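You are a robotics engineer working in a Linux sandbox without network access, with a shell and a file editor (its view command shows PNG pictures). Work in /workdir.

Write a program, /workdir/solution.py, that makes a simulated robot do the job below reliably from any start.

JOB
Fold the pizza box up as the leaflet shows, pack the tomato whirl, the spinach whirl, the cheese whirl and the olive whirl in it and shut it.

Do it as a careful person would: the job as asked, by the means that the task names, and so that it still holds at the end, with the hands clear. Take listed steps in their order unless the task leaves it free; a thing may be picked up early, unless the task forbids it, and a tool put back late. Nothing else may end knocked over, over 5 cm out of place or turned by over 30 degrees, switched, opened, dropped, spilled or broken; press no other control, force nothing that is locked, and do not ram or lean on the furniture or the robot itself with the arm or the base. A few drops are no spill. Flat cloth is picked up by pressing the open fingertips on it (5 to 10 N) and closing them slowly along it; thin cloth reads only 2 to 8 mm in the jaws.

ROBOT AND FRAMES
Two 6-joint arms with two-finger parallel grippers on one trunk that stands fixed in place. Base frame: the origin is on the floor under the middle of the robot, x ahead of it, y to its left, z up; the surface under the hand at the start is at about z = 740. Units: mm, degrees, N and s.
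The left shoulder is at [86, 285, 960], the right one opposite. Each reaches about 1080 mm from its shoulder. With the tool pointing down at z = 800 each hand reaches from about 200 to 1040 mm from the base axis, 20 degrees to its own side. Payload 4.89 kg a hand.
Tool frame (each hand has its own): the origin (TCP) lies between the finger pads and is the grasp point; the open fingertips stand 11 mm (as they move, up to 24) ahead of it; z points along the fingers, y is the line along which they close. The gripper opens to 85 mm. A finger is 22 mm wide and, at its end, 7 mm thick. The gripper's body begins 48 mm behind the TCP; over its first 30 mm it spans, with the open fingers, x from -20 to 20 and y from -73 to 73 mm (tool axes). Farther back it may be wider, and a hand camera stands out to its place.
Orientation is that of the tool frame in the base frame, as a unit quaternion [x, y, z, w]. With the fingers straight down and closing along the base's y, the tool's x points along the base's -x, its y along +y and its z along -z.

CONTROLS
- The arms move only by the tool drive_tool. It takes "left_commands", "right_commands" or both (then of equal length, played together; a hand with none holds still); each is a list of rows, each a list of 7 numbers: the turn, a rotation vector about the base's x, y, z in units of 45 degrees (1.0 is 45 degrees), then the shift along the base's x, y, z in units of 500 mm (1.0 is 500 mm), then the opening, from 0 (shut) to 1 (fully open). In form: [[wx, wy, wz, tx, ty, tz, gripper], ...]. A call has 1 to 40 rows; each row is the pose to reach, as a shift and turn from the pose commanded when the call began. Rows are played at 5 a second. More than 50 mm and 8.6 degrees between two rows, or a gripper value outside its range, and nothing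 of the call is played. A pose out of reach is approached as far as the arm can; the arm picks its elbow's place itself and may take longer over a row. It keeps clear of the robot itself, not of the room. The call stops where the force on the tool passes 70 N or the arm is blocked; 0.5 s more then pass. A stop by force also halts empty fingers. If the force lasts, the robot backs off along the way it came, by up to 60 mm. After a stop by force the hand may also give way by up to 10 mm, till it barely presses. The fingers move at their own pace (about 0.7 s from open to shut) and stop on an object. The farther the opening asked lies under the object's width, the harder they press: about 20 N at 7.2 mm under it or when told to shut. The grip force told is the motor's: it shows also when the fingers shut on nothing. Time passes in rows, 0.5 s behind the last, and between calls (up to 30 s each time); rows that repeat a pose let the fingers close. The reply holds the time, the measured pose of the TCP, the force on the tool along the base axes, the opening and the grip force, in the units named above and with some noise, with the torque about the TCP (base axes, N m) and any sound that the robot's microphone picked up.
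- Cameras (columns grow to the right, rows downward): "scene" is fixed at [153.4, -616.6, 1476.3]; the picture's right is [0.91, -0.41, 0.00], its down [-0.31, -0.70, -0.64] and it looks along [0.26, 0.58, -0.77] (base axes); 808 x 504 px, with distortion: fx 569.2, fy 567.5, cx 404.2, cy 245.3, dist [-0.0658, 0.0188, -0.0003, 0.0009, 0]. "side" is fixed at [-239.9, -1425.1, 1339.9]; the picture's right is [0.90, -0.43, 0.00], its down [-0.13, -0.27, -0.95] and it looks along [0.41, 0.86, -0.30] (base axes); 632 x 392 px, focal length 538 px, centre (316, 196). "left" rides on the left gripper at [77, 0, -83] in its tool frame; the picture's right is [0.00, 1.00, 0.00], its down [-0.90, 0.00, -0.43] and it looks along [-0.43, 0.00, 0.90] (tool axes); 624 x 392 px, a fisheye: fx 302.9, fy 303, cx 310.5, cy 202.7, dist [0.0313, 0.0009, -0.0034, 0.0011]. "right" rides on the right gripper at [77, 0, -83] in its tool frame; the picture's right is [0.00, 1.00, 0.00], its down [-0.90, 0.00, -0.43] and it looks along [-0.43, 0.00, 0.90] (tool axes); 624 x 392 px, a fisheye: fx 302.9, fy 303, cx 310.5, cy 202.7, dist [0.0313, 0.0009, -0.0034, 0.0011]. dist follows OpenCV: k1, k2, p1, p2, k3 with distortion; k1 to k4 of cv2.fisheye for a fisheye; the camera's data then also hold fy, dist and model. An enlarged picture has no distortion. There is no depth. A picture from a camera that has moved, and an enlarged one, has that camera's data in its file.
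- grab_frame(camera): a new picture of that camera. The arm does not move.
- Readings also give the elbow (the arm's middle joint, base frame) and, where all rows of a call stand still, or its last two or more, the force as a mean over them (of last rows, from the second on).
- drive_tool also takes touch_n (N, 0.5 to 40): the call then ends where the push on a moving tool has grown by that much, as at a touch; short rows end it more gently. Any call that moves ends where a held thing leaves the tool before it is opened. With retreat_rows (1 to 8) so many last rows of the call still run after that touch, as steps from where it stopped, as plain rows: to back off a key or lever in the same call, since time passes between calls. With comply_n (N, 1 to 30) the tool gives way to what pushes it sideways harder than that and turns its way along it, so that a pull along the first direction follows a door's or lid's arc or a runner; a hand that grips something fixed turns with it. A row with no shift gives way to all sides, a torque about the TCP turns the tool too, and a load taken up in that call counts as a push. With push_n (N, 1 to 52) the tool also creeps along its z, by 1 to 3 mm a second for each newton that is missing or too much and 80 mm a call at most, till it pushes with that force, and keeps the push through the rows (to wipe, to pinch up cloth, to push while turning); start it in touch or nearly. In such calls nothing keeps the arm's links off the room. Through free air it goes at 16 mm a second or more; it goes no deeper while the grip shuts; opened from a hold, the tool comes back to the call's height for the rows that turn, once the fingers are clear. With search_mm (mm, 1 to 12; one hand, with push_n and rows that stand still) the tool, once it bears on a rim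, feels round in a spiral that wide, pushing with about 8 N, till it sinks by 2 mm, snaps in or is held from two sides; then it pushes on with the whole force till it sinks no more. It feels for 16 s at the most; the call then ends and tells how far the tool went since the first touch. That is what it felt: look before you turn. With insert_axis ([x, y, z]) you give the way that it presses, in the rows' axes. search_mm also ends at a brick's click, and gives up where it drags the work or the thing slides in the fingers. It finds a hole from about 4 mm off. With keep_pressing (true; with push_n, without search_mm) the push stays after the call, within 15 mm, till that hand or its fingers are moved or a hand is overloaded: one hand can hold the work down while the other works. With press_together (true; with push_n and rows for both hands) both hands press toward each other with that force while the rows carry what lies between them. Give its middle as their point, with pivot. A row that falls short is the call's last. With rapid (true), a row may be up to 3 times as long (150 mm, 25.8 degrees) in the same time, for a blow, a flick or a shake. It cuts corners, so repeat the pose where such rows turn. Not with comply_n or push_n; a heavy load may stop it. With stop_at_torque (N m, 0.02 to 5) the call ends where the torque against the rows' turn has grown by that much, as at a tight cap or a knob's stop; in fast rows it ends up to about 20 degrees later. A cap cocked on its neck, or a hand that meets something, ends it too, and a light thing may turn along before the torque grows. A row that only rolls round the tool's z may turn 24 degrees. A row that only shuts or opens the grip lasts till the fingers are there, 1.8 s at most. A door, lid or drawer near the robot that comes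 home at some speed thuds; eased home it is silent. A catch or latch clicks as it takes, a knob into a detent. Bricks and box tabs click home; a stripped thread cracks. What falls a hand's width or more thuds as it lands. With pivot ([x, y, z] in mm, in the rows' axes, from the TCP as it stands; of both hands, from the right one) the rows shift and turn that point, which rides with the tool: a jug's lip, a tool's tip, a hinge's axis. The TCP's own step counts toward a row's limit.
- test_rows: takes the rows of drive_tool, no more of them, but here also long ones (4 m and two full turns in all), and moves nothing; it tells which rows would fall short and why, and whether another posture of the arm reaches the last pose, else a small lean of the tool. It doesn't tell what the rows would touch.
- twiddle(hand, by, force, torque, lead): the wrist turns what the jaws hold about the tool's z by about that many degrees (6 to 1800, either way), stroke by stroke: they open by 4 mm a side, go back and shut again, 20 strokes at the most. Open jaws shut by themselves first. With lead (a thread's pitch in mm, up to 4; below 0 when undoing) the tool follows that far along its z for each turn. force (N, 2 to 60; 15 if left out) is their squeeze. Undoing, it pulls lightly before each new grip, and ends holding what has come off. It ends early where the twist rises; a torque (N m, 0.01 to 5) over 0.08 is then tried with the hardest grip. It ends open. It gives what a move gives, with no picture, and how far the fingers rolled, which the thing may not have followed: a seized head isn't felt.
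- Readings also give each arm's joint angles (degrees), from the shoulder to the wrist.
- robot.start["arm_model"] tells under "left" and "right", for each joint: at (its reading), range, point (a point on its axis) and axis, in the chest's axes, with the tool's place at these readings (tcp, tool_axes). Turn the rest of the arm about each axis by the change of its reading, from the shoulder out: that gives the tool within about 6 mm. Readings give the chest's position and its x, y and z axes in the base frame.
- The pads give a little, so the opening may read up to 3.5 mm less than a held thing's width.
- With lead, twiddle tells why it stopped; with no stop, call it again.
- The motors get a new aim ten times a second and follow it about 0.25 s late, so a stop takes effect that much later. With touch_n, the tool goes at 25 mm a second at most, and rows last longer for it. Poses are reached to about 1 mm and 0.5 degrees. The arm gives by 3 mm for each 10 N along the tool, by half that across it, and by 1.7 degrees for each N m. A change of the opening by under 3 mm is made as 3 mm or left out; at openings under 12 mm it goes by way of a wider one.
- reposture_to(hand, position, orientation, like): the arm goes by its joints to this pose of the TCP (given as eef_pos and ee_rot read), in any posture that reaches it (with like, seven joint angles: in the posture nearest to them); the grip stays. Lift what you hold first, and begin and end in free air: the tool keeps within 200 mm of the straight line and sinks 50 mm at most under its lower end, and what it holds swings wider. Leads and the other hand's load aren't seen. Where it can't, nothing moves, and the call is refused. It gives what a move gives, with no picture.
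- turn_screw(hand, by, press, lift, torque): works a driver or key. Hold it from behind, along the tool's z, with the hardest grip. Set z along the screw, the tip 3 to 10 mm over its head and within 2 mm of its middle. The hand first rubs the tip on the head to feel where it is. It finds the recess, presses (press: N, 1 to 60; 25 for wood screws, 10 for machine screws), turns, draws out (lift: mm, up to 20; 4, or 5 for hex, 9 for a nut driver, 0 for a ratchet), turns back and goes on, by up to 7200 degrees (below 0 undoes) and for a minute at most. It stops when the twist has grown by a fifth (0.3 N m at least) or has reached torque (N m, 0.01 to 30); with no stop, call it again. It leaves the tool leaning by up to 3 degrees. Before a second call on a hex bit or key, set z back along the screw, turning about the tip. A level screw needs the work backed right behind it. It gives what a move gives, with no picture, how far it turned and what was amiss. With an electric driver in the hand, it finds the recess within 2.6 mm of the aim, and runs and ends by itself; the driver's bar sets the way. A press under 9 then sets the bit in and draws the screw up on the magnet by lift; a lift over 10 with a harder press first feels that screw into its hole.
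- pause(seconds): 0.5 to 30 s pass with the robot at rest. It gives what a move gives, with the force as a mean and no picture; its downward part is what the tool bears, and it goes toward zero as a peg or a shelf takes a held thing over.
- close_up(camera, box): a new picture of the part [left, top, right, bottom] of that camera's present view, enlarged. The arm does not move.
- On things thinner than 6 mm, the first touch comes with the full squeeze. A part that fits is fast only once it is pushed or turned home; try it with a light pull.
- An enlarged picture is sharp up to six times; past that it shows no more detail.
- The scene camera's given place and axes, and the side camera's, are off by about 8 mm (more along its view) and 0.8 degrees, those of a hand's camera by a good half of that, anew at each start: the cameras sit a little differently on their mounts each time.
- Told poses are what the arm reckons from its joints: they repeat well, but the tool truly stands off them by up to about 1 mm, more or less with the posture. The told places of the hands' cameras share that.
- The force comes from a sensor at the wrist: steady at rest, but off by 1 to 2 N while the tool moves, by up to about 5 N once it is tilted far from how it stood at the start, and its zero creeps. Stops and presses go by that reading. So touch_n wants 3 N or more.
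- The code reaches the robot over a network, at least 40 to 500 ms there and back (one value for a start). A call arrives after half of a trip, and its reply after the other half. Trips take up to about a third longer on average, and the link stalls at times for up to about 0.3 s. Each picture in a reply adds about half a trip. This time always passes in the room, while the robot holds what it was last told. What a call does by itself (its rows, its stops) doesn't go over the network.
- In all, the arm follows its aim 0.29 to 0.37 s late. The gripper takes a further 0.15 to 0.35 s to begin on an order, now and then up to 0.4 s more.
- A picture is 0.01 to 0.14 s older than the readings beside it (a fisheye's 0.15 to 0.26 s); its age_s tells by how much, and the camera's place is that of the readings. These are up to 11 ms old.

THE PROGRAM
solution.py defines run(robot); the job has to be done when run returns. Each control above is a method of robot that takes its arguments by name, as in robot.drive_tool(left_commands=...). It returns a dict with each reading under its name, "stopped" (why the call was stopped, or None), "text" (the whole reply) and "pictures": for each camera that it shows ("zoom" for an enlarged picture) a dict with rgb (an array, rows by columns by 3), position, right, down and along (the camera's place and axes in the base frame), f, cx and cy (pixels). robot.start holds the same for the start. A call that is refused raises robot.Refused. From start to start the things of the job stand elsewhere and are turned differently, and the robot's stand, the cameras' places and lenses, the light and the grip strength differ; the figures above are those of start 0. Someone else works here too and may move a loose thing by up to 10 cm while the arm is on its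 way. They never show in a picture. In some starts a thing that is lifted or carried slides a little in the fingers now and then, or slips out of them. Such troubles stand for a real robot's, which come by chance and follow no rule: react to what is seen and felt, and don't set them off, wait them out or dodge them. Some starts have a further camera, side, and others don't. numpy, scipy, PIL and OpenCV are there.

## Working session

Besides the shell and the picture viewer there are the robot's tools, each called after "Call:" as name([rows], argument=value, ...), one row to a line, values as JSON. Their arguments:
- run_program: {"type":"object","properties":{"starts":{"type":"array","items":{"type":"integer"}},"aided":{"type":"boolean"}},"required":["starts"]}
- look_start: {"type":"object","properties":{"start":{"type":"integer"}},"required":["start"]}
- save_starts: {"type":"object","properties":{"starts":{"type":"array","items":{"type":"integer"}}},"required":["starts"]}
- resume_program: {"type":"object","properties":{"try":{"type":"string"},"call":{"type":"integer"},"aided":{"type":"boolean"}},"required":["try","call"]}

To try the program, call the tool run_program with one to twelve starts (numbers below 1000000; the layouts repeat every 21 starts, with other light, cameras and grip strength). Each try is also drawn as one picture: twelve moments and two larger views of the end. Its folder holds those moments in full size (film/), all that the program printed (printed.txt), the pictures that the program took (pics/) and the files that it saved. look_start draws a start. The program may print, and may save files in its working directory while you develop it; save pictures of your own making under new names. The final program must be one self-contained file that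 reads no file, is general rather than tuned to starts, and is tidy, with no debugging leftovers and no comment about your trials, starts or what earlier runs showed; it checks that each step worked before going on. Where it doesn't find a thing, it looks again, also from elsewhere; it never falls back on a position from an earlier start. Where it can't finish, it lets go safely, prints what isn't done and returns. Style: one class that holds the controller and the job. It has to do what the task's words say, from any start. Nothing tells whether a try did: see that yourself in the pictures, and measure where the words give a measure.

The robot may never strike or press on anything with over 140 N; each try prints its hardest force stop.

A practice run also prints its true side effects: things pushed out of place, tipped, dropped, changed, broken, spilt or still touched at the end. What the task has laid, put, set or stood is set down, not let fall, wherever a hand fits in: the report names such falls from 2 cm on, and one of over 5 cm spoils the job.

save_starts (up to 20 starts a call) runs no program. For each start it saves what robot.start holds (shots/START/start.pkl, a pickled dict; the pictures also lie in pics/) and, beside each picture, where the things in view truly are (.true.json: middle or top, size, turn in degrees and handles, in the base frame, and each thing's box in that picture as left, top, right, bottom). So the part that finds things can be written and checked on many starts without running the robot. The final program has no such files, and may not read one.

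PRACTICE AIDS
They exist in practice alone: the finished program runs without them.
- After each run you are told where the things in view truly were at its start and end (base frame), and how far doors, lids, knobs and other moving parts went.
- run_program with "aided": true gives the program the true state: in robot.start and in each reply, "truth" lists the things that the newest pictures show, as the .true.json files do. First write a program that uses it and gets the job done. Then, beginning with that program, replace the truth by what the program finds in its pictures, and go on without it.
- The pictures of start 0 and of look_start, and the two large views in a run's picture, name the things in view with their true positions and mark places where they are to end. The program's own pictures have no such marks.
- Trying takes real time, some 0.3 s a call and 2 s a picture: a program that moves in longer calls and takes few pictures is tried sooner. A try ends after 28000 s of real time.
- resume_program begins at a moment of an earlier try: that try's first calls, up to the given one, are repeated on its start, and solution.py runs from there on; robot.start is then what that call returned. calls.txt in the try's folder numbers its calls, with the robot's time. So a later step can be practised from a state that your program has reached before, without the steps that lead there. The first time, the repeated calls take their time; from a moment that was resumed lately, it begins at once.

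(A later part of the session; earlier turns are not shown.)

```bash
cd /workdir; cat src/f_job.py src/z_dev.py; cat build.sh res.sh dev/sec.sh dev/b1.py
```

```text
    # ---------------------------------------------------------------- looking about

    def measure(self, views, changed=()):
        """Fits the box's place and its bent panels to the pictures; returns the share of its outline that they show so."""
        for name in changed:
            self.search(views, **{name: [self.state[name], *range(0, 110, 8)]})
        bent = {name: 10 if name in changed else 3 for name in PANELS if self.state[name] or name in changed}
        return self.fit(views, {'x': 4, 'y': 4, 'yaw': 2, **bent})

    def locate(self, *guesses):
        """Looks at the box, and for it if need be, with guesses at what has been folded. Says whether it was where it had been."""
        before, place, stood = dict(self.state), self.place(), dict(self.stands)
        for attempt in range(4):
            if attempt:
                self.travel(**{hand: self.box_lookout(hand, self.hold, 120 + 30 * attempt, 40 * (attempt - 2))
                               for hand in HANDS if hand != self.holder or attempt == 3})
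            views, fits = self.look(), []
            for moved, angles in product((False, True), guesses or [{}]):
                if fits and max(fit[0] for fit in fits) > (.78 if moved else .9):
                    break
                self.state = {**before, **angles}
                if moved:
                    self.find_box(views, (120, 120, 30), 40)
                fits.append((self.measure(views, angles) - .025 * len(fits), self.state))
            support, self.state = max(fits, key=lambda fit: fit[0])
            if support > .62:
                if 0 < attempt < 3:
                    self.travel(**{hand: stood[hand] for hand in HANDS if hand != self.holder})
                return attempt < 3 and length(self.place() - place) < 8
            self.state = before
        raise Trouble('the box is not to be seen as it should be')

    def survey(self):
        """Finds the blank, learns how the hand cameras sit on their mounts, and finds the table's edge."""
        first = [self.make_view(camera, data) for camera, data in self.robot.start['pictures'].items() if camera != 'side']
        for swivels in ((-60, 60, 0), (-40, 70, 15), (-70, 40, -15)):
            self.state.update(x=650., y=-100., yaw=0.)
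            self.find_box(first, (300, 420, 60), 60)
            views = []
            for swivel, above in zip(swivels, (170, 130, 90)):
                self.travel(**{hand: self.box_lookout(hand, above=above, swivel=END[hand] * swivel) for hand in HANDS})
                views += self.look()
            self.find_box(views, (20, 20, 6), 20)
            mounts = {(hand, i): 5 if i < 3 else .7 for hand in HANDS for i in range(6)}
            support = self.fit(views, {'x': 15, 'y': 15, 'yaw': 5, **mounts})
            self.table_edge = self.find_table_edge(views, self.box_frame()[1], np.arange(-70, 71, 1.))
            if support > .85 and self.table_edge:
                self.wall = self.wall_limit(self.table_edge[0])
                return views
            first = views[-2:] + self.look(['scene'])
        raise Trouble('the blank or the table is not to be seen')

    def look_over(self, place, swivel=0):
        """Takes the nearer hand, its fingers open, over a place on the table and the other one out of its way."""
        hand = min(HANDS, key=lambda hand: length(ARM_BASE[hand] - place) + length(self.pose(hand)[0] - place) / 2 - 60 * END[hand])
        self.travel(**{hand: self.lookout(hand, place, 150, swivel)._replace(grip=85), OTHER[hand]: self.parked(OTHER[hand])})
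        return hand

    def seek_whirls(self, names):
        """Looks where the whirls were last seen and then about the table, till the named ones are found."""
        heading, distance = self.table_edge
        inward, along, _ = turn(Z, heading).T
        beside = self.box_frame()[1] @ along
        places = [self.whirls[name] for name in names if name in self.whirls][:1]
        places += [(distance + depth) * inward + (beside + offset) * along + TABLE * Z
                   for depth, offset in ((220, 340), (120, 200), (300, 420), (100, 420), (250, 120), (100, 0), (220, -250))]
        missing = set(names)
        for place, swivel in zip(places, cycle((0, 40, -40))):
            found = self.find_whirls(*self.look([self.look_over(place, swivel)]))
            self.whirls.update(found)
            missing -= set(found)
            if not missing:
                return
        raise Trouble(f'not to be seen: {", ".join(sorted(missing))} whirl')

    # ---------------------------------------------------------------- making room

    def best_place(self, steps):
        """The place for the blank from which all steps are best reached, clear of the whirls and the back of the table."""
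        heading, distance = self.table_edge
        inward, along, _ = turn(Z, heading).T
        start = self.place()
        grid = np.array(list(product(np.arange(80, 126, 15), np.arange(-150, 151, 15), np.arange(-24, 25, 4))))
        centres = (distance + grid[:, :1]) * inward + (start[:2] @ along[:2] + grid[:, 1:2]) * along
        places = np.column_stack([centres[:, :2], heading + grid[:, 2]])
        cost = (120 - grid[:, 0]) / 10 + np.abs(grid[:, 1]) / 50 + np.abs(grid[:, 2]) / 4

        def outline(places, points):
            return self.placed({'box': (points, np.eye(3), 0)}, places)['box'][0]

        cost += 5 * shortfall(distance + 265 - (outline(places, self.rim[::3]) @ inward).max(1), 10)
        cost += 5 * shortfall(outline(places, vec(-30, -170, 0)[None])[:, 0] @ inward - distance, 30)
        whirls = np.array(list(self.whirls.values()))
        for t, wanted in ((.3, 60), (.6, 70), (1, 95)):
            gap = self.gap(outline(start + t * (places - start), self.rim[::3]), np.zeros(1), whirls, 0)
            cost += 10 * shortfall(gap, wanted)
        total = cost
        for count, thorough in ((500, False), (30, True)):
            keep = np.argsort(total)[:count]
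            places, cost, total, angles = places[keep], cost[keep], cost[keep], dict(FLAT)
            for step in steps:
                total = total + np.min([rating for _, rating in self.ratings(step, angles, places, 3, thorough)], 0)
                angles.update(step.leaves)
        return places[total.argmin()]

    def drag_to(self, goal):
        """Slides the flat blank to its working place."""
        step = Step('drag', self.plan_drag, dict(across=(-30, 10, 50), left_swing=(0, 30, 60), right_swing=(0, 30)))
        for _ in range(4):
            if (np.abs(goal - self.place()) < (10, 10, 2.5)).all():
                return
            with self.guarded('sliding the blank'):
                down, = step.planner(self.state, **self.choose(step, np.linspace(self.place(), goal, 7))).moves
                self.approach(down)
                self.play(down)
                self.go(Move(*([self.in_base(ways[-1]._replace(step=12), place) for place in np.linspace(self.place(), goal, 7)]
                               for ways in (down.left, down.right))))
                self.state.update(zip(PLACE, goal))
            self.travel(**{hand: self.box_lookout(hand) for hand in HANDS})
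            self.locate()

    def make_ready(self):
        """Finds the things of the job and the table's left end, and lays the blank where both arms reach it well."""
        views = self.survey()
        self.seek_whirls(HUES)
        heading = self.table_edge[0]
        end = self.find_table_edge(views + self.views, np.mean(list(self.whirls.values()), 0), [heading - 90])
        self.wall = self.wall_limit(heading, -end[1] if end else 0)
        self.drag_to(self.best_place(self.folding_steps() + self.closing_steps()))

    # ---------------------------------------------------------------- folding

    @contextmanager
    def guarded(self, what):
        """Where something goes wrong, says so and lifts the hands that are not holding the box, slowly at first."""
        try:
            yield
        except Trouble as trouble:
            print(f'{what}: {trouble}')
            with suppress(Trouble):
                self.go(Move(**{hand: [raised(self.stands[hand], 15, 8), raised(self.stands[hand], 70, 25)]
                                for hand in HANDS if hand != self.holder}))

    def approach(self, move, watch=None):
        """Takes the hands to where a move begins, and follows the box if it has been moved meanwhile."""
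        for _ in range(3):
            goals = {hand: self.in_base(getattr(move, hand)[0]) for hand in HANDS if getattr(move, hand)}
            self.travel(**goals, **{hand: self.box_lookout(hand, watch) for hand in HANDS if watch and hand not in goals})
            if self.holder or self.locate():
                return
        raise Trouble('the box does not keep still')

    def take_hold(self, hand, hold):
        """Puts a hand down on the box to hold it, while the other one watches."""
        if hand == self.holder and np.allclose(hold.point, self.hold.point) and np.allclose(hold.axes, self.hold.axes):
            return
        down = Move(**{hand: [raised(hold, 100), raised(hold, 55)]})
        self.approach(down, hold)
        self.play(down, Move(**{hand: [raised(hold, 12)]}, touch=8), Move(**{hand: [hold]}))
        self.holder, self.hold = hand, hold
        if not self.locate():
            self.holder = self.hold = None
            raise Trouble('the box has moved')

    def work(self, step):
        """Does a step, looks at the result, and does it again if need be."""
        self.heard = ''
        for _ in range(4):
            guesses = [{name: self.state[name] for name in step.leaves}, step.leaves]
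            with self.guarded(step.name):
                plan = partial(step.planner, **self.choose(step))
                holder, hold, _ = plan(self.state)
                if holder:
                    self.take_hold(holder, hold)
                self.approach(plan(self.state).moves[0])
                self.play(*plan(self.state).moves)
                guesses.reverse()
            self.travel(**{hand: self.box_lookout(hand, self.hold) for hand in HANDS if hand != self.holder})
            self.locate(*guesses, *filter(None, [step.halfway]))
            if step.sound in self.heard and all(low <= self.state[name] <= high for name, (low, high) in step.limits.items()):
                return
        raise Trouble('it does not stay as it should')

    # ---------------------------------------------------------------- packing

    @staticmethod
    def parked(hand):
        return Way(PARKED[hand], tool(180))

    def other_whirls(self, name):
        return self.in_box_frame(np.array([place for other, place in self.whirls.items() if other != name]))

    def packed(self, name):
        """Whether a whirl lies in a corner of the box, where it leaves room for the others."""
        return self.inside(self.whirls[name]) and np.abs(self.in_box_frame(self.whirls[name]) - SPOTS.mean(0))[:2].min() > 24

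    def grip_choices(self, name):
        """The hands and the directions from which a whirl can be taken without touching the others or the box."""
        rim = self.in_box_frame(self.rim_points(self.state)[1]) * vec(1, 1, .3)
        azimuths = np.array(sorted(range(100, 261, 20), key=lambda azimuth: abs(azimuth - 189)))
        fingers = self.in_box_frame(self.whirls[name]) + 43 * np.array([[turn(Z, a) @ (side * Y) for side in (1, -1)] for a in azimuths])
        room = np.minimum(self.gap(fingers, np.zeros(1), self.other_whirls(name), 27), self.gap(fingers, np.zeros(1), rim, 2))
        return dict(hand=HANDS, azimuth=azimuths[room >= min(17, room.max() - 2)], lean=range(0, 31, 5), turned=(45, -45))

    def firmly_held(self, hand):
        """Whether the fingers hold a whirl, by readings that have come to rest."""
        for _ in range(6):
            opening = self.reading[hand + '_opening']
            self.call('pause', seconds=.5)
            if self.holds_whirl(hand) and abs(self.reading[hand + '_opening'] - opening) < .7:
                return True
        return False

    def convey(self, hand, move):
        """Plays a move with a whirl in the fingers, and goes on after a slip if the whirl is still in them."""
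        for _ in range(3):
            done = False
            with suppress(Slip):
                self.play(move)
                done = True
            if not self.firmly_held(hand):
                break
            if done:
                return
        raise Trouble('it does not stay in the fingers')

    def set_down(self, hand):
        """Lowers a held whirl till it lies, and lets it go."""
        tcp, axes = self.pose(hand)
        down = Move(**{hand: [Way(tcp * (X + Y) + (TABLE + 26.5) * Z, axes, 0 * Z, SOFT_GRIP, step=5)]}, touch=5)
        with suppress(Trouble):
            for _ in range(3):
                with suppress(Slip):
                    self.go(down)
                    break
        way = self.stands[hand]._replace(grip=60)
        self.go(Move(**{hand: [*[way] * 5, raised(way, 35, 15), raised(way, 90)]}))

    def carry(self, name):
        """Takes a whirl from where it lies to the box, looking before it grips and before it sets down."""
        choices = self.choose(Step(name, partial(self.plan_whirl, name), self.grip_choices(name)))
        hand, plan = choices['hand'], partial(self.plan_whirl, name, self.state, **choices)
        source, (over, near, *_) = self.whirls[name], plan().moves
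        hover = self.in_base(getattr(over, hand)[0])
        self.travel(**{hand: hover, OTHER[hand]: self.parked(OTHER[hand])})
        self.play(near)
        found = self.find_whirls(*self.look([hand]), IN_BOX if self.inside(source) else ON_BOARD)
        self.whirls.update(found)
        if name not in found or length(found[name] - source) > 15:
            raise Trouble('it is not where it was')
        _, near, down, grip, lift, bring = plan().moves
        self.play(near, down)
        try:
            for move in (grip, lift, bring):
                self.convey(hand, move)
            if not self.locate():
                self.approach(bring)
            self.convey(hand, bring)
        except Trouble:
            self.whirls[name] = self.pose(hand)[0] * (X + Y) + TABLE * Z
            if self.firmly_held(hand):
                self.travel(**{hand: hover._replace(point=source + 80 * Z, grip=SOFT_GRIP)})
                self.set_down(hand)
                self.whirls[name] = source
            raise
        self.set_down(hand)

    def pack(self, name):
        """Packs a whirl, and sees to it that those before it still lie as they should."""
        names = list(HUES)[:list(HUES).index(name) + 1]
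        waiting = [name]
        for _ in range(7):
            with self.guarded(f'{waiting[0]} whirl'):
                self.carry(waiting[0])
            hand = self.look_over(self.box_frame()[1])
            self.locate()
            found = self.find_whirls(self.views[HANDS.index(hand)], IN_BOX)
            self.whirls.update(found)
            if set(names) - set(found):
                self.seek_whirls([name for name in names if name not in found])
            waiting = [name for name in names if not self.packed(name)]
            if not waiting:
                return
        raise Trouble('it does not get into the box')

    # ---------------------------------------------------------------- the job

    def do_job(self):
        tasks = [('finding the blank', self.make_ready),
                 *((step.name, partial(self.work, step)) for step in self.folding_steps()),
                 *((f'{name} whirl', partial(self.pack, name)) for name in HUES),
                 *((step.name, partial(self.work, step)) for step in self.closing_steps())]
        for index, (name, task) in enumerate(tasks):
            try:
                task()
            except (Trouble, self.robot.Refused) as trouble:
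                print(f'{name}: {trouble}\nNot done: {", ".join(name for name, _ in tasks[index:])}.')
                break
        else:
            print('The box is folded, packed and shut.')
        with suppress(Trouble, self.robot.Refused):
            self.travel(**{hand: self.parked(hand) for hand in HANDS})


def run(robot):
    PizzaBoxPacker(robot).do_job()


np.set_printoptions(precision=1, suppress=True, linewidth=250)
TRUE_NAMES = {n: 'pizza box ' + n.replace('far', 'left').replace('near', 'right').replace('wing', 'lid wing').replace('flap', 'lid flap') for n in PANELS}
SHORT = {n: ''.join(w[0] for w in n.split()) if ' ' in n else n[:3] for n in PANELS}
PIV = {'front wall': (0, 86.5), 'back wall': (0, -86.5), 'left side': (81.5, 0), 'right side': (-81.5, 0), 'pizza box': (0, 0)}


import builtins


def print(*parts):
    line = ' '.join(map(str, parts))
    with open('log.txt', 'a') as f: f.write(line + '\n')
    if not line.startswith((' ', 'STEP', 'edge')): builtins.print(line[:110])


class Dev(PizzaBoxPacker):
    truth, verbose, calls, only = [], True, 0, None

    def call(self, control, **arguments):
        reply = super().call(control, **arguments)
        self.calls += 1
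        if reply.get('truth'): self.truth = reply['truth']
        if control == 'grab_frame': self.seen_truth.update({t['name']: t for t in reply.get('truth') or []})
        odd = [l for l in reply['text'].split('\n') if l and not l.startswith(('left_', 'right_', 'time_s', 'chest', 'stops so')) and 'joints allow' not in l]
        if odd and control == 'drive_tool': print('   >>', ' '.join(odd)[:260])
        return reply

    def true_state(self, things):
        now = {t['name']: t for t in things}
        state = {n: now[k]['now'] for n, k in TRUE_NAMES.items() if k in now and 'now' in now[k]}
        now = {k.replace('pizza box ', ''): t for k, t in now.items()}
        a, b = [q for n, q in PIV.items() if n in now], [now[n].get('pivot', now[n]['centre'])[:2] for n in PIV if n in now]
        if len(a) >= 3:
            a, b = np.array(a, float), np.array(b, float); am, bm = a.mean(0), b.mean(0)
            H = (a - am).T @ (b - bm); yaw = np.degrees(np.arctan2(H[0, 1] - H[1, 0], H[0, 0] + H[1, 1]))
            state['place'] = vec(*(bm - turn(Z, yaw)[:2, :2] @ am), yaw)
        return state

    def look(self, cameras=HANDS):
        self.seen_truth = {}
        views = super().look(cameras)
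        self.pictures = getattr(self, 'pictures', []) + [(self.calls - len(views) + i + 1, v.camera) for i, v in enumerate(views)]
        self.save()
        return views

    def save(self):
        import pickle
        self.notes = getattr(self, 'notes', {})
        self.notes[self.calls] = dict(state=dict(self.state), truth=dict(self.seen_truth), reading={k: v for k, v in self.reading.items() if k.startswith(HANDS)},
                                      white=dict(self.white), whirls=dict(self.whirls), edge=self.table_edge, wall=self.wall, aimed=dict(self.aimed),
                                      stands={h: tuple(w) for h, w in self.stands.items()}, holder=self.holder, hold=self.hold and tuple(self.hold))
        pickle.dump(self.notes, open('notes.pkl', 'wb'))

    def fit(self, views, leeway):
        result = super().fit(views, leeway)
        true = self.true_state(self.seen_truth.values())
        print(' fit#%d %.2f' % (self.calls, result), self.place(), 'err', self.place() - true['place'] if 'place' in true else '',
              ' '.join('%s=%.0f/%s' % (SHORT[n], self.state[n], '%.0f' % true[n] if n in true else '?') for n in PANELS
                       if abs(self.state[n]) > 1 or abs(true.get(n, 0)) > 1), 't%.0f' % self.reading['time_s'])
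        self.save()
        return result

    def find_whirls(self, view, height=ON_BOARD):
        found = super().find_whirls(view, height)
        print(' whirls#%d' % self.calls, *('%s %s' % (n, (p - self.seen_truth[n + ' whirl']['centre'])[:2] if n + ' whirl' in self.seen_truth else p[:2]) for n, p in found.items()))
        return found

    playing = False

    def play(self, *moves):
        self.playing = True
        try:
            super().play(*moves)
        finally:
            self.playing = False

    def go(self, move):
        before = self.true_state(self.truth)
        try:
            super().go(move)
        finally:
            if self.verbose and self.playing:
                axes, origin = self.box_frame(); out = []; true = self.true_state(self.truth)
                for hand in HANDS:
                    if getattr(move, hand):
                        way = getattr(move, hand)[-1]; p, R = self.pose(hand)
                        out += [hand[0], (p + R @ way.at - way.point) @ axes, self.force(hand) @ axes]
                        if way.grip or way.at[2] < 20: out += ['o%.1f g%.1f' % (self.reading[hand + '_opening'], self.reading[hand + '_grip_force'])]
                print('  #%d' % self.calls, *out, ' '.join('%s=%.0f' % (SHORT[n], true[n]) for n in PANELS if n in true and abs(true[n] - before.get(n, 0)) > 2),
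                      self.place() - true['place'] if 'place' in true else '')

    def choose(self, step, places=None):
        choices = super().choose(step, places)
        print('STEP', step.name, '#%d' % self.calls, *('%s=%s' % kv for kv in choices.items()), 't%.0f' % self.reading['time_s'])
        return choices

    def best_place(self, steps):
        place = super().best_place(steps)
        print('edge', vec(*self.table_edge), 'wall %.0f' % self.wall[1], 'place', place, 'mounts', *(vec(*(self.state[h, i] for i in range(6))) for h in HANDS))
        return place


def run(robot):
    Dev(robot).do_job()
#!/bin/bash
# ./build.sh -> final; ./build.sh dev [extra.py] -> with logging
cd /workdir
if [ "$1" = dev ]; then shift; cat src/[a-y]_*.py src/z_dev.py "$@" > solution.py; else cat src/[a-y]_*.py > solution.py; fi
python3 -m py_compile solution.py && wc -l solution.py
#!/bin/bash
# ./res.sh extra.py RUN:CALL ... : dev build that starts from the noted state of that call; extra.py defines go_on(job)
cd /workdir
extra=$1; shift
python3 - "$@" > /tmp/state.py <<'PY'
import pickle, sys, base64
picked = []
for arg in sys.argv[1:]:
    run, call = arg.split(':'); call = int(call)
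    notes = pickle.load(open(f'runs/{run}/notes.pkl', 'rb'))
    assert call in notes, (run, sorted(notes))
    picked.append({**notes[call], 'call': call})
print(f'''
NOTE = {base64.b64encode(pickle.dumps(picked))!r}
def run(robot):
    import pickle, base64
    def off(n):
        s = robot.start
        if 'right_eef_pos' in s: return sum(length(vec(*s[h + '_eef_pos']) - n['reading'][h + '_eef_pos']) for h in HANDS)
        (h, d), = s['pictures'].items()
        return length(vec(*d['position']) - n['reading'][h + '_eef_pos'] - Rotation.from_quat(n['reading'][h + '_ee_rot']).apply([77, 0, -83]))
    n = min(pickle.loads(base64.b64decode(NOTE)), key=off)
    class Shim:
        Refused = robot.Refused
        start = {{**n['reading'], 'time_s': 0}}
        def __getattr__(self, k): return getattr(robot, k)
    job = Dev(Shim()); job.calls = n['call']
    job.state.update(n['state']); job.white, job.whirls, job.table_edge, job.aimed, job.wall = n['white'], n['whirls'], n['edge'], n['aimed'], n['wall']
    job.stands = {{h: Way(*w) for h, w in n['stands'].items()}}; job.holder, job.hold = n['holder'], n['hold'] and Way(*n['hold'])
    job.truth = list(n['truth'].values()); job.seen_truth = {{}}
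    job.steps = {{s.name: s for s in job.folding_steps() + job.closing_steps()}}
    try:
        go_on(job)
    except Trouble as trouble:
        print('GAVE UP', trouble)
''')
PY
./build.sh dev $extra /tmp/state.py
#!/bin/bash
# dev/sec.sh RUN 'step name' : log lines of that step, without fits
awk -v s="STEP $2" 'index($0,"STEP")==1{on=(index($0,s)==1)} on' /workdir/runs/$1/log.txt | grep -v '^ fit' | sed 's/\[ */[/g; s/  */ /g' | cut -c1-190


def run(robot):
    job = Dev(robot)
    job.make_ready()
    steps = {s.name: s for s in job.folding_steps()}
    try:
        for name in ('back wall raised', 'back wall up', 'lid laid back', 'far wing', 'near wing', 'flap', 'lid'):
            job.work(steps[name])
    except Trouble as trouble:
        print('GAVE UP', trouble)
    job.travel(**{hand: job.parked(hand) for hand in HANDS})
```

```bash
cd /workdir; for r in 058_start210 058_start228 058_start221; do echo "=== $r"; awk '/^STEP back wall/{on=1} on' runs/$r/log.txt | sed 's/\[ */[/g; s/  */ /g' | cut -c1-170; done
```

```text
=== 058_start210
STEP back wall raised #19 flank=far lean=0 swing=0 t47
 fit#22 0.97 [411.7 -77.3 -2.1] err [0.3 -0.5 0.1] t50
 #23 l [-0.3 0.1 0.2] [-0.1 -0.4 0.9] [0.3 -0.5 0.1]
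 #24 l [0.2 0.1 0.1] [-0.6 -0.4 0.8] [0.3 -0.5 0.1]
 #25 l [-1.6 1.3 0.4] [-4.5 1.6 51.5] [0.3 0.1 0.3]
 fit#27 0.95 [412. -77.6 -2.1] err [0.6 -0.2 0.3] t58
 #29 r [-0.6 0.5 0.3] [0.5 -0.5 4.3] [0.4 -0.2 0.3]
 #30 r [-1.2 -0.3 0.1] [7.4 -1.3 0.6] [0.4 -0.2 0.3]
 #31 r [1.3 -0.6 1.7] [14.8 -3.2 1.3] bw=41 lid=12 fw=7 [-2.6 1. 3. ]
 #32 r [-0.1 -0.4 -0.4] [0.4 0.2 -0.5] bw=9 lid=-3 fw=1 [-3. 1. 3.2]
 fit#35 0.95 [415.5 -78.8 -5.1] err [0.5 -0.2 0.2] bw=7/9 lid=0/-3 nbe=0/2 t78
STEP back wall raised #35 flank=far lean=0 swing=0 t78
 #37 r [0.6 0. 0.6] [-0. -0.6 8.4] bw=2 [0.5 -0.2 0.2]
 #38 r [-0.7 0.2 -0.1] [7. 1.5 1.7] bw=6 [0.5 -0.2 0.2]
 #39 r [0.4 0.2 -0.9] [12.9 -1. -2.6] bw=48 lid=8 fw=3 [-2.9 1.4 3.3]
 #40 r [-0.2 0.1 -1. ] [0.5 0.1 0.1] bw=12 lid=-2 [-3.3 1.6 3.7]
 fit#43 0.93 [419.1 -80.2 -8.4] err [0.3 0.2 0.3] bw=10/12 lid=0/-2 fla=0/1 fw=0/1 nbe=0/2 t98
STEP back wall up #43 flank=far lean=0 swing=0 t98
 #46 r [0.8 -1.3 -0.3] [1.2 -4.9 0.3] o0.0 g32.0 bw=84 lid=12 fw=24 [0.5 -0.2 -0.1]
 #47 r [-0.1 0. -0.4] [-0.1 0.2 0.5] o0.0 g32.3 bw=34 lid=-0 fw=10 [0.5 -0.2 -0.1]
 fit#50 0.94 [419.1 -79.6 -8.5] err [0.5 0.2 -0.1] bw=34/34 fw=0/10 nbe=0/2 t117
STEP lid laid back #50 lean=0 swing=0 t117
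 #53 r [-0.6 0. -0.2] [-0.7 -1.2 23. ] bw=0 [0.3 0.2 0.1]
 #54 r [-0.2 0.2 -1. ] [0.5 -0.3 -0.1] bw=4 [0.3 0. 0.2]
 fit#57 0.95 [419.5 -79.9 -8.4] err [0.7 -0.3 0.4] bw=4/4 lid=0/-1 fw=9/10 nbe=0/2 t137
STEP far wing #57 hand=right lean=0 swing=0 t137
 fit#60 0.96 [416.9 -78.2 -8.4] err [-0.3 -0.6 0.4] bw=3/4 lid=0/-2 fw=11/10 nbe=0/1 t141
 #61 l [0.2 0. 0.2] [-0.8 -0.6 0.8] [-0.3 -0.6 0.4]
 #62 l [0.2 0.1 0.2] [-0.7 -0.7 0.9] [-0.3 -0.6 0.4]
 #63 l [-1.9 1.5 0.1] [-4.3 0.7 51.1] bw=1 [-0.3 -0.6 0.4]
 fit#65 0.89 [417. -78.2 -8.4] err [-0.2 -0.6 0.4] bw=0/1 fbe=0/2 fw=11/10 nbe=0/1 t148
 #67 r [-1.1 0.1 -0.2] [16.8 -0.6 2. ] [-0.2 -0.6 0.4]
 #69 r [0.2 0.3 1.4] [3.7 -1. 7.5] fw=100 [-0.8 -0.6 0.4]
 #70 r [0.4 0.4 -0.6] [0.5 -0.6 0. ] fw=44 [-0.8 -0.6 0.4]
 fit#73 0.86 [417.5 -78.1 -8.4] err [-0.3 -0.5 0.3] bw=-0/1 fbe=0/1 fw=47/44 nbe=0/1 t169
 fit#73 0.87 [417.5 -78.1 -8.4] err [-0.3 -0.5 0.3] bw=-0/1 fbe=0/1 fw=47/44 nbe=0/1 t169
STEP near wing #73 hand=left lean=0 swing=0 t169
 fit#77 0.96 [417.4 -76.5 -8.5] err [0.5 -0.5 0. ] bw=1/2 fw=47/44 t178
 #78 r [-0.1 -0.1 -0. ] [1.9 -0.1 0.7] [0.5 -0.5 0. ]
 #79 r [0.1 -0.2 0.3] [1.9 -0. 0.3] [0.4 -0.5 0.1]
 #80 r [-1.6 -0.4 -0. ] [-1.9 0.5 51.2] [0.4 -0.2 0.1]
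 fit#82 0.92 [417.6 -74.5 -8.5] err [0.6 1.8 0.2] bw=2/1 fw=41/44 nbe=0/1 nw=-1/1 t185
 #84 l [0.1 0.5 0.1] [-1.3 1. 5.8] [0.8 1.9 0.2]
 #85 l [0.4 0.4 0.4] [-18.8 1.4 1.2] [0.8 1.9 0.2]
 #87 l [0.5 0.3 1.6] [-4.5 0.1 2.7] nw=102 [0.3 1.9 0.4]
 #88 l [0.2 0.5 0.2] [-0.9 0.3 -0.7] nw=46 [0.3 1.9 0.4]
 fit#91 0.90 [418.2 -74.6 -8.5] err [1.2 1.7 0.1] bw=2/1 fw=40/44 nbe=0/1 nw=48/46 t209
STEP flap #91 hand=right lean=0 swing=0 t209
 fit#94 0.95 [416.7 -77. -8.7] err [-0.5 -0.6 0.1] bw=1/2 lid=0/-1 fbe=0/1 fw=42/44 nbe=0/1 nw=47/46 t215
 #95 l [-0.9 0.1 0.3] [-0.5 -0.4 1.2] [-0.5 -0.6 0.1]
 #96 l [-0.2 0.2 0.5] [-0.6 -0.4 1.2] [-0.5 -0.6 0.1]
 #97 l [-1.2 1.6 0.1] [-2.6 -0.3 51.2] [-0.5 -0.6 0.1]
 fit#99 0.86 [417.5 -76.8 -8.7] err [0.3 -0.4 0.1] bw=1/1 fbe=0/1 fw=45/44 nbe=0/1 nw=47/46 t222
 #101 r [-1.2 0.3 0.1] [-0.1 -0.6 5.3] [0.3 -0.4 0.1]
 #102 r [-0.4 1.2 -0. ] [-0.8 -19.8 0.6] [0.3 -0.4 0.1]
 #104 r [-1.2 0.9 -1. ] [1.3 -1.7 1.7] fla=155 [0.1 -0.4 0.2]
 #105 r [0.5 0.3 -0.1] [0.3 0. -0.3] fla=92 [0.1 -0.4 0.2]
 fit#108 0.85 [417.3 -76.2 -8.7] err [-0.1 0.2 0.2] bw=-0/1 fla=88/92 fbe=0/1 fw=46/44 nbe=0/1 nw=48/46 t249
 fit#108 0.87 [417.3 -76.2 -8.7] err [-0.1 0.2 0.2] bw=-0/1 fla=81/92 fbe=0/1 fw=46/44 nbe=0/1 nw=48/46 t249
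STEP lid #108 flank=far swing=0 t249
 fit#112 0.96 [416.5 -74.2 -8.6] err [0.9 0.2 0.3] bw=1/2 fla=92/92 fw=47/44 nw=47/46 t256
 #113 l [-0.4 0.4 0.4] [-1.2 -0.7 1.3] [0.9 0.2 0.3]
 #114 l [-0.6 0.4 0.3] [-1.3 -0.8 1.7] [0.9 0.2 0.3]
 #115 l [-1.7 0.5 0.4] [-3.2 -3. 52.7] [0.1 0.2 0.3]
 fit#117 0.96 [417. -74.1 -8.7] err [0.6 0.3 0.2] bw=1/2 fla=93/? fw=47/? nw=47/46 t264
 #119 r [1.3 -0.1 1.8] [3.3 0.6 6.1] o45.6 g0.4 fla=92 [0.6 0.3 0.2]
 #120 r [-0.8 -0. -0. ] [-1. 1.8 1.6] o2.7 g34.5 fw=56 [0.6 0.3 0.2]
 #122 r [-0.7 -2.3 -0.7] [-0.1 -5.7 -3.6] o4.5 g36.0 bw=116 lid=-46 fw=78 [0.1 -0.5 0. ]
 #123 r [0.6 -0.8 2.5] [0. -2. 5.6] o3.3 g34.6 bw=48 lid=2 fw=60 [0.1 -0.5 0. ]
 #124 r [-1. -0.5 -0.3] [-0.5 0. 0.6] o45.3 g0.0 bw=52 fw=54 [0.2 -0.5 0.1]
 fit#127 0.93 [417.5 -74. -8.6] err [0.8 -0.3 0.2] bw=44/? lid=0/-12 fla=93/92 fw=47/54 nw=46/46 t292
=== 058_start228
STEP back wall raised #27 flank=near lean=0 swing=0 t64
 fit#30 0.97 [730.4 62. -4.7] err [0. 1.2 -0.3] t68
 #31 l [-0.2 -0.7 0.4] [-0.1 -0.6 1. ] [0. 1.2 -0.3]
 #32 l [-0.4 -0.8 0.2] [0.1 -0.3 1.1] [0. 1.2 -0.3]
 #33 l [-2. -0. 0.1] [-3.9 -0.1 51. ] [0. 1.2 -0.3]
 fit#35 0.94 [730.5 61.8 -4.7] err [0.1 1. -0.3] t76
 #37 r [-0.2 -0.1 0.1] [0.2 -0.2 4.8] [-0.1 1. -0.3]
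 #38 r [1.2 -0.1 -0.2] [-9. -1.1 1.4] [0.1 1. -0.3]
 #39 r [-0.9 -0.5 0.4] [-15. -3.9 3.3] bw=41 lid=12 nw=6 [1.1 1. -2.5]
 #40 r [0.6 0.4 -0.2] [-0.4 0.9 -0.3] bw=9 lid=-3 nw=1 [1.3 1. -2.7]
 fit#43 0.92 [729.2 62.2 -2.1] err [-0. 1.4 -0. ] bw=7/9 lid=0/-3 fbe=0/2 t96
STEP back wall raised #43 flank=near lean=0 swing=0 t96
 #45 r [0.7 0. 0.3] [0.2 0.3 6.9] bw=2 [-0. 1.4 -0. ]
 #46 r [1.5 0.3 0.1] [-8.8 -0.2 -0.2] bw=6 [0.4 1.2 -0.4]
 #47 r [-0.8 -0.1 -0.9] [-12.3 0.1 -2.6] bw=48 lid=8 nw=3 [3.6 2.4 -3.6]
 #48 r [1.1 0.1 0.1] [-0. 0.6 -0.2] bw=12 lid=-2 [3.8 2.6 -3.8]
 fit#51 0.92 [725.1 61.2 1.6] err [-0.3 1.6 -0.1] bw=10/12 lid=0/-2 fla=0/1 fbe=0/2 nw=0/1 t116
STEP back wall up #51 flank=near lean=0 swing=0 t116
 #54 r [0.2 -0.2 -0.1] [-2.8 -3.7 -1.5] o0.0 g17.0 bw=84 lid=12 nw=28 [-0.3 0.8 -0.1]
 #55 r [0.2 -0.3 -0.2] [-0.7 0.4 -1.2] o0.0 g17.6 bw=34 lid=-0 nw=12 [-0.3 0.8 -0.1]
 fit#58 0.90 [725.2 61.9 1.5] err [-0.2 1.5 -0.2] bw=34/34 fbe=0/2 nw=0/12 t136
STEP lid laid back #58 lean=0 swing=0 t136
 #61 r [-0.7 0.6 -0.4] [-4.1 1.1 22.8] bw=0 [-0.2 1.5 -0.2]
 #62 r [0.1 0. -0.2] [0.3 0.4 -0.3] bw=4 [-0.2 1.5 -0.2]
 fit#65 0.94 [725. 61.6 1.5] err [-0.4 1.2 -0.2] bw=4/4 fbe=0/2 nw=21/12 t157
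STEP far wing #65 hand=right lean=0 swing=0 t157
 fit#68 0.96 [723.6 62.6 1.5] err [0.2 0.4 -0. ] bw=3/4 lid=0/-2 fbe=0/1 nw=16/12 t162
 #69 l [-0.3 -0.3 -0.1] [-0.5 -0.4 0.7] [0.2 0.4 -0. ]
 #70 l [-0.2 -0.1 -0.1] [-0.8 0. 0.8] [0.2 0.4 -0. ]
 #71 l [-1.8 0.1 -0. ] [-2.1 -1. 49.7] bw=1 [0.2 0.6 -0. ]
 fit#73 0.92 [723.2 62.7 1.6] err [-0.2 0.7 0.1] bw=-1/1 fbe=0/1 nbe=0/2 nw=12/12 t170
 #75 r [0.2 -0.1 -0. ] [0.2 0.1 5.4] [-0.2 0.5 0.1]
 #76 r [-0.9 -0.3 0.4] [18. 0.4 1. ] [-0.2 0.5 0.1]
 #78 r [1.5 -0.6 5.8] [3. 0.2 11.2] fw=95 [-0.4 0.5 0.1]
 #79 r [0.2 -0.1 -0.5] [0.2 0.7 0.1] fw=40 [-0.4 0.5 0.1]
 fit#82 0.89 [723.5 63. 1.6] err [-0.1 0.8 0. ] bw=-1/1 fbe=0/1 fw=42/40 nbe=0/1 nw=12/12 t194
 fit#82 0.89 [723.5 63. 1.6] err [-0.1 0.8 0. ] bw=-1/1 fbe=0/1 fw=42/40 nbe=0/1 nw=12/12 t194
STEP near wing #82 hand=right lean=0 swing=0 t194
 #84 r [1.6 0.1 -0.5] [-16.1 1.9 3.1] [-0.1 0.8 0. ]
 #86 r [1.2 0. 1.3] [-3.2 2.1 2.8] nw=104 [-0.1 0.8 0. ]
 #87 r [0.2 -0.2 -0.2] [0.2 0.5 -0.7] nw=48 [-0.1 0.8 0. ]
 fit#90 0.92 [723.4 63. 1.6] err [-0.2 0.8 0.1] bw=-1/1 fbe=0/1 fw=42/40 nbe=0/1 nw=49/48 t216
STEP flap #90 hand=right lean=0 swing=0 t216
 #92 r [-0.1 -0.6 -0.2] [0.3 -0. 5.9] [-0.2 0.8 0.1]
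 #93 r [0.3 0.2 0.3] [-1.8 -18.6 0.5] [-0.2 0.8 0.1]
 #95 r [-0.2 0.6 -1.4] [0.5 0.3 2.2] fla=156 [-0.2 0.8 0.1]
 #96 r [0.2 -0.7 0.1] [0.4 0.9 0.7] fla=92 [-0.2 0.8 0.1]
 fit#99 0.90 [723.4 63.1 1.6] err [-0.2 0.9 0.1] bw=-1/1 fla=90/92 fbe=0/1 fw=42/40 nbe=0/1 nw=49/48 t243
 fit#99 0.91 [723.5 63.2 1.6] err [-0.1 1. 0. ] bw=-1/1 fla=82/92 fbe=0/1 fw=42/40 nbe=0/1 nw=49/48 t243
STEP lid #99 flank=near swing=0 t243
 fit#102 0.96 [721. 65.1 1.5] err [-0.4 1.5 -0.1] bw=1/2 fla=92/92 fw=42/40 nw=49/48 t248
 #103 l [-0.3 -0.1 -0. ] [-0.2 -0.4 0.7] [-0.4 1.3 -0. ]
 #104 l [-0.1 -0.1 -0.4] [-0.3 -0.3 0.8] [-0.4 1.3 -0. ]
 #105 l [-1.8 0.4 -0.1] [-4.4 -0.5 51.4] [-0.4 1.5 -0.2]
 fit#107 0.96 [720.8 65.3 1.6] err [-0.6 1.5 0. ] bw=2/2 fla=93/? fw=42/? nw=49/48 t256
 #109 r [0.8 -0.2 -0.4] [-0.3 0.4 -1.5] o45.1 g0.0 fla=92 [-0.6 1.6 -0.1]
 #110 r [1.3 -0.2 -0.7] [0.3 -0.4 -0.7] o2.9 g25.7 nw=59 [-0.6 1.6 -0.1]
 #112 r [0.8 -1.8 1.2] [-1.4 -3.2 2.9] o3.1 g26.1 bw=98 lid=-13 nw=75 [-0.3 1. 0.3]
 #113 r [0.5 1.4 -0.9] [2.1 3.3 -0.4] o3.1 g26.3 bw=39 lid=19 nw=60 [-0.6 1.3 -0. ]
 #114 r [-0.1 -0.7 -0.4] [-1.2 0.5 -1.1] o44.9 g0.1 bw=42 nw=56 [-0.6 1.3 0. ]
 fit#117 0.95 [721.1 65.8 1.4] err [-0.5 1.6 -0.2] bw=38/? lid=11/8 fla=93/92 fw=42/40 nw=49/56 t286
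=== 058_start221
STEP back wall raised #27 flank=far lean=0 swing=0 t68
 fit#30 0.97 [568.6 -306.3 -34.6] err [-0.6 1.5 0.2] t73
 #31 l [0.2 0.2 0.4] [-1.4 0. -0.5] [-0.6 1.5 0.2]
 #32 l [0.4 0.1 0.5] [-1.1 -0. -0.4] [-0.6 1.5 0.2]
 #33 l [-1.5 -0.1 -0.9] [-3.1 -1.1 46.1] [-1.2 1.7 0.1]
 fit#35 0.90 [568.8 -306.6 -34.6] err [-1. 1.4 0.1] t82
 #37 r [-0.3 0.3 -0.4] [-0.8 -0.1 3.8] [-1. 1.4 0.1]
 #38 r [-0.1 -0.2 0.2] [9.7 -1.2 0.8] [-1.6 1.4 0.4]
 #39 r [1.3 -0.7 1.5] [13.4 -3.1 0.9] bw=41 lid=12 fw=7 [-3.6 3.6 3.3]
 #40 r [-0.6 0.5 0.5] [-0.9 0.4 0. ] bw=9 lid=-3 fw=1 [-3.8 4. 3.4]
 fit#43 0.91 [571.9 -309. -38. ] err [-0.7 1.6 0. ] bw=7/9 lid=0/-3 nbe=0/1 t103
STEP back wall raised #43 flank=far lean=0 swing=0 t103
 #45 r [0.2 -0.3 0.2] [0.2 -0.3 5.2] bw=3 [-0.9 1.6 0.1]
 #46 r [-0.5 -0.7 -0.2] [9.1 -3.4 -0.1] bw=7 [-1.9 1.6 0.6]
 #47 r [0.5 -0.2 -0.2] [12.1 -2. -1.8] bw=48 lid=8 fw=3 [-3.3 5.6 4. ]
 #48 r [-0.6 -0.2 0.1] [-0.8 0. -0.8] bw=12 lid=-2 [-3.7 5.8 4.3]
 fit#51 0.92 [574.8 -313.1 -42.2] err [-0.8 1.5 -0. ] bw=11/12 lid=0/-2 fla=0/1 fw=0/1 nbe=0/1 t124
STEP back wall up #51 flank=far lean=0 swing=0 t124
 #54 r [0. -0.8 -0.3] [0.2 -6. -1.3] o0.0 g14.2 bw=83 lid=13 fw=30 [-1. 0.7 -0.1]
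 #55 r [-0.7 -0.3 -0.2] [-0.7 -0.7 -0.5] o0.0 g14.6 bw=34 lid=-0 fw=13 [-1. 0.5 -0.2]
 fit#58 0.94 [575. -311.9 -41.9] err [-0.8 1.7 0.1] bw=33/34 fw=0/13 nbe=0/1 t144
STEP lid laid back #58 lean=0 swing=0 t144
 #61 r [-0.8 0.3 -0.7] [0.1 -0.1 18.1] bw=0 [-0.8 1.7 0.1]
 #62 r [-0.6 -0.1 -0.3] [-0.4 -0.6 -0.2] bw=4 [-0.8 1.7 0.1]
 fit#65 0.93 [575.2 -312.2 -41.9] err [-0.8 1.4 -0. ] bw=4/4 fw=10/13 nbe=0/1 t165
STEP far wing #65 hand=right lean=0 swing=30 t165
 fit#68 0.93 [573.6 -310.5 -41.9] err [-1.4 1.1 -0. ] bw=3/4 lid=0/-2 fw=13/13 nbe=0/1 t170
 #69 l [0.2 0. 0.1] [-0.7 -0.5 -0.5] [-1.4 1.1 -0. ]
 #70 l [0.3 0.1 0.5] [-1.5 0.2 -0.3] [-1.4 1.1 -0. ]
 #71 l [-1.3 0.6 -1. ] [-4.4 -0. 48. ] bw=2 [-1.4 1.3 0.1]
 fit#73 0.87 [574. -311.1 -42. ] err [-1. 0.7 0. ] bw=2/2 fbe=0/2 fw=13/13 nbe=0/2 nw=1/0 t178
 #75 r [-0.3 -0.1 0.3] [18.2 1.4 3.7] [-1. 1.1 0. ]
 #77 r [-0.7 0.1 0.6] [3.1 -1.8 3.2] fw=103 [-1.2 1.1 0.1]
 #78 r [-0.5 0.1 -0.2] [0. 0. -0.8] fw=47 [-1.2 1.1 0.1]
 fit#81 0.87 [574.7 -311.1 -42.1] err [-0.5 1.1 0. ] bw=2/1 fbe=0/2 fw=45/47 nbe=0/2 nw=1/0 t200
 fit#81 0.82 [574.6 -311.1 -42.1] err [-0.6 1.1 0. ] bw=2/1 fbe=0/2 fw=13/47 nbe=0/2 nw=1/0 t200
STEP near wing #81 hand=left lean=15 swing=0 t200
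 fit#84 0.97 [572.8 -309.7 -42.1] err [-1.3 0.7 -0.1] bw=1/2 fw=47/47 nw=1/0 t207
 #85 r [0. -0.8 -0.4] [-0.5 -0.5 -0.5] [-1.3 0.7 -0.1]
 #86 r [-0.4 -0.5 -0. ] [-0.5 -0.6 -0.2] [-1.2 0.7 -0.1]
 #87 r [-1.6 0.2 -0.4] [-2.7 2.5 47.8] [-1.2 0.7 -0.1]
 fit#89 0.94 [573.2 -309.3 -42. ] err [-0.8 1. -0. ] bw=2/1 fw=45/47 nbe=0/1 t214
 #91 l [0.4 0.2 -1. ] [1.1 0. 4. ] [-1. 1.1 0. ]
 #92 l [2. 0.5 1.1] [-18.3 0.6 -0.3] [-1. 1.1 0. ]
 #94 l [2.2 0.5 5.3] [-3.6 0.1 8. ] nw=100 [-1.1 1.7 0.3]
 #95 l [0.1 0.4 0.7] [-0.1 0.1 -1.1] nw=42 [-1.1 1.7 0.3]
 fit#98 0.93 [573.4 -309.7 -42.1] err [-1. 1.3 0.3] bw=2/1 fw=45/47 nbe=0/1 nw=43/42 t240
STEP flap #98 hand=right lean=0 swing=30 t240
 fit#101 0.93 [572.7 -309.5 -42.2] err [-1.7 1.5 0.1] bw=1/2 lid=0/-1 fbe=0/1 fw=45/47 nbe=0/1 nw=42/42 t247
 #102 l [0.2 -0. 0.5] [-2.6 0.1 0.2] [-1.7 1.5 0.1]
 #103 l [-0. 0.3 0.6] [-1.7 -0.2 -0.5] [-1.7 1.5 0.1]
 #104 l [-1.5 0.2 -0.9] [-3. 0.1 46.3] [-1.7 1.5 0.1]
 fit#106 0.87 [573.3 -309.9 -42.3] err [-1.1 1.1 0. ] bw=2/1 fbe=0/1 fw=45/47 nbe=0/1 nw=43/42 t255
 #108 r [-0.1 -0.4 -0.4] [-0.5 -0.8 4.4] [-1.1 1.1 0. ]
 #109 r [0.2 1.1 0.6] [0.2 -17.3 0. ] [-1.1 1.1 0. ]
 #111 r [-0.1 0.2 -0.7] [-0.7 -2.2 1.1] fla=154 [-1.1 1.1 0. ]
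 #112 r [-0.4 -0.3 -0.1] [-0.4 -0.3 -0.5] fla=91 [-1.1 1.1 0. ]
 fit#115 0.89 [573.6 -309.5 -42.4] err [-0.8 1.5 -0. ] bw=2/1 fla=87/91 fbe=0/1 fw=45/47 nbe=0/1 nw=43/42 t284
 fit#115 0.90 [573.7 -309.5 -42.4] err [-0.7 1.5 -0.1] bw=2/1 fla=78/91 fbe=0/1 fw=45/47 nbe=0/1 nw=43/42 t284
STEP lid #115 flank=far swing=0 t284
 fit#118 0.97 [572.5 -307.1 -42.3] err [-1. 1.9 0.1] bw=2/2 fla=91/91 fw=46/47 nw=43/42 t290
 #119 l [-0.4 -0.3 -0. ] [-1.8 -0.1 -0.7] [-1.1 1.9 0.1]
 #120 l [-0.2 0.1 0.3] [-2.3 -0. -0.2] [-1.1 1.9 0.1]
 #121 l [-1.9 -0.6 -0.8] [-5.5 -2. 48.4] [-1.1 1.9 0.1]
 fit#123 0.95 [572.4 -307.4 -42.3] err [-1.2 1.6 0. ] bw=2/2 fla=92/? fw=47/? nw=43/42 t298
 #125 r [1. 0.3 0.3] [0.4 0.3 2.4] o45.2 g0.1 fla=91 [-1.4 1.6 0.1]
 #126 r [0.2 -0.2 -0.3] [0.7 -0.8 -0.8] o2.7 g17.6 fw=57 [-1.4 1.6 0.1]
 #128 r [0.4 -0.6 1.1] [1.9 -2.5 3.7] o2.7 g17.9 bw=92 fw=75 [-1.4 1.6 0.1]
 #129 r [-0.4 0.4 -0.5] [-1.5 2. -1.9] o3.0 g18.0 bw=42 lid=15 fw=60 [-1.4 1.6 0.1]
 #130 r [-0.1 -0. 0.1] [-0. -0.4 -0.7] o44.8 g0.0 fw=56 [-1.4 1.6 0.1]
 fit#133 0.94 [572.9 -306.9 -42.2] err [-1. 2.1 0.2] bw=39/? lid=9/10 fla=91/91 fw=47/56 nw=43/42 t328
```

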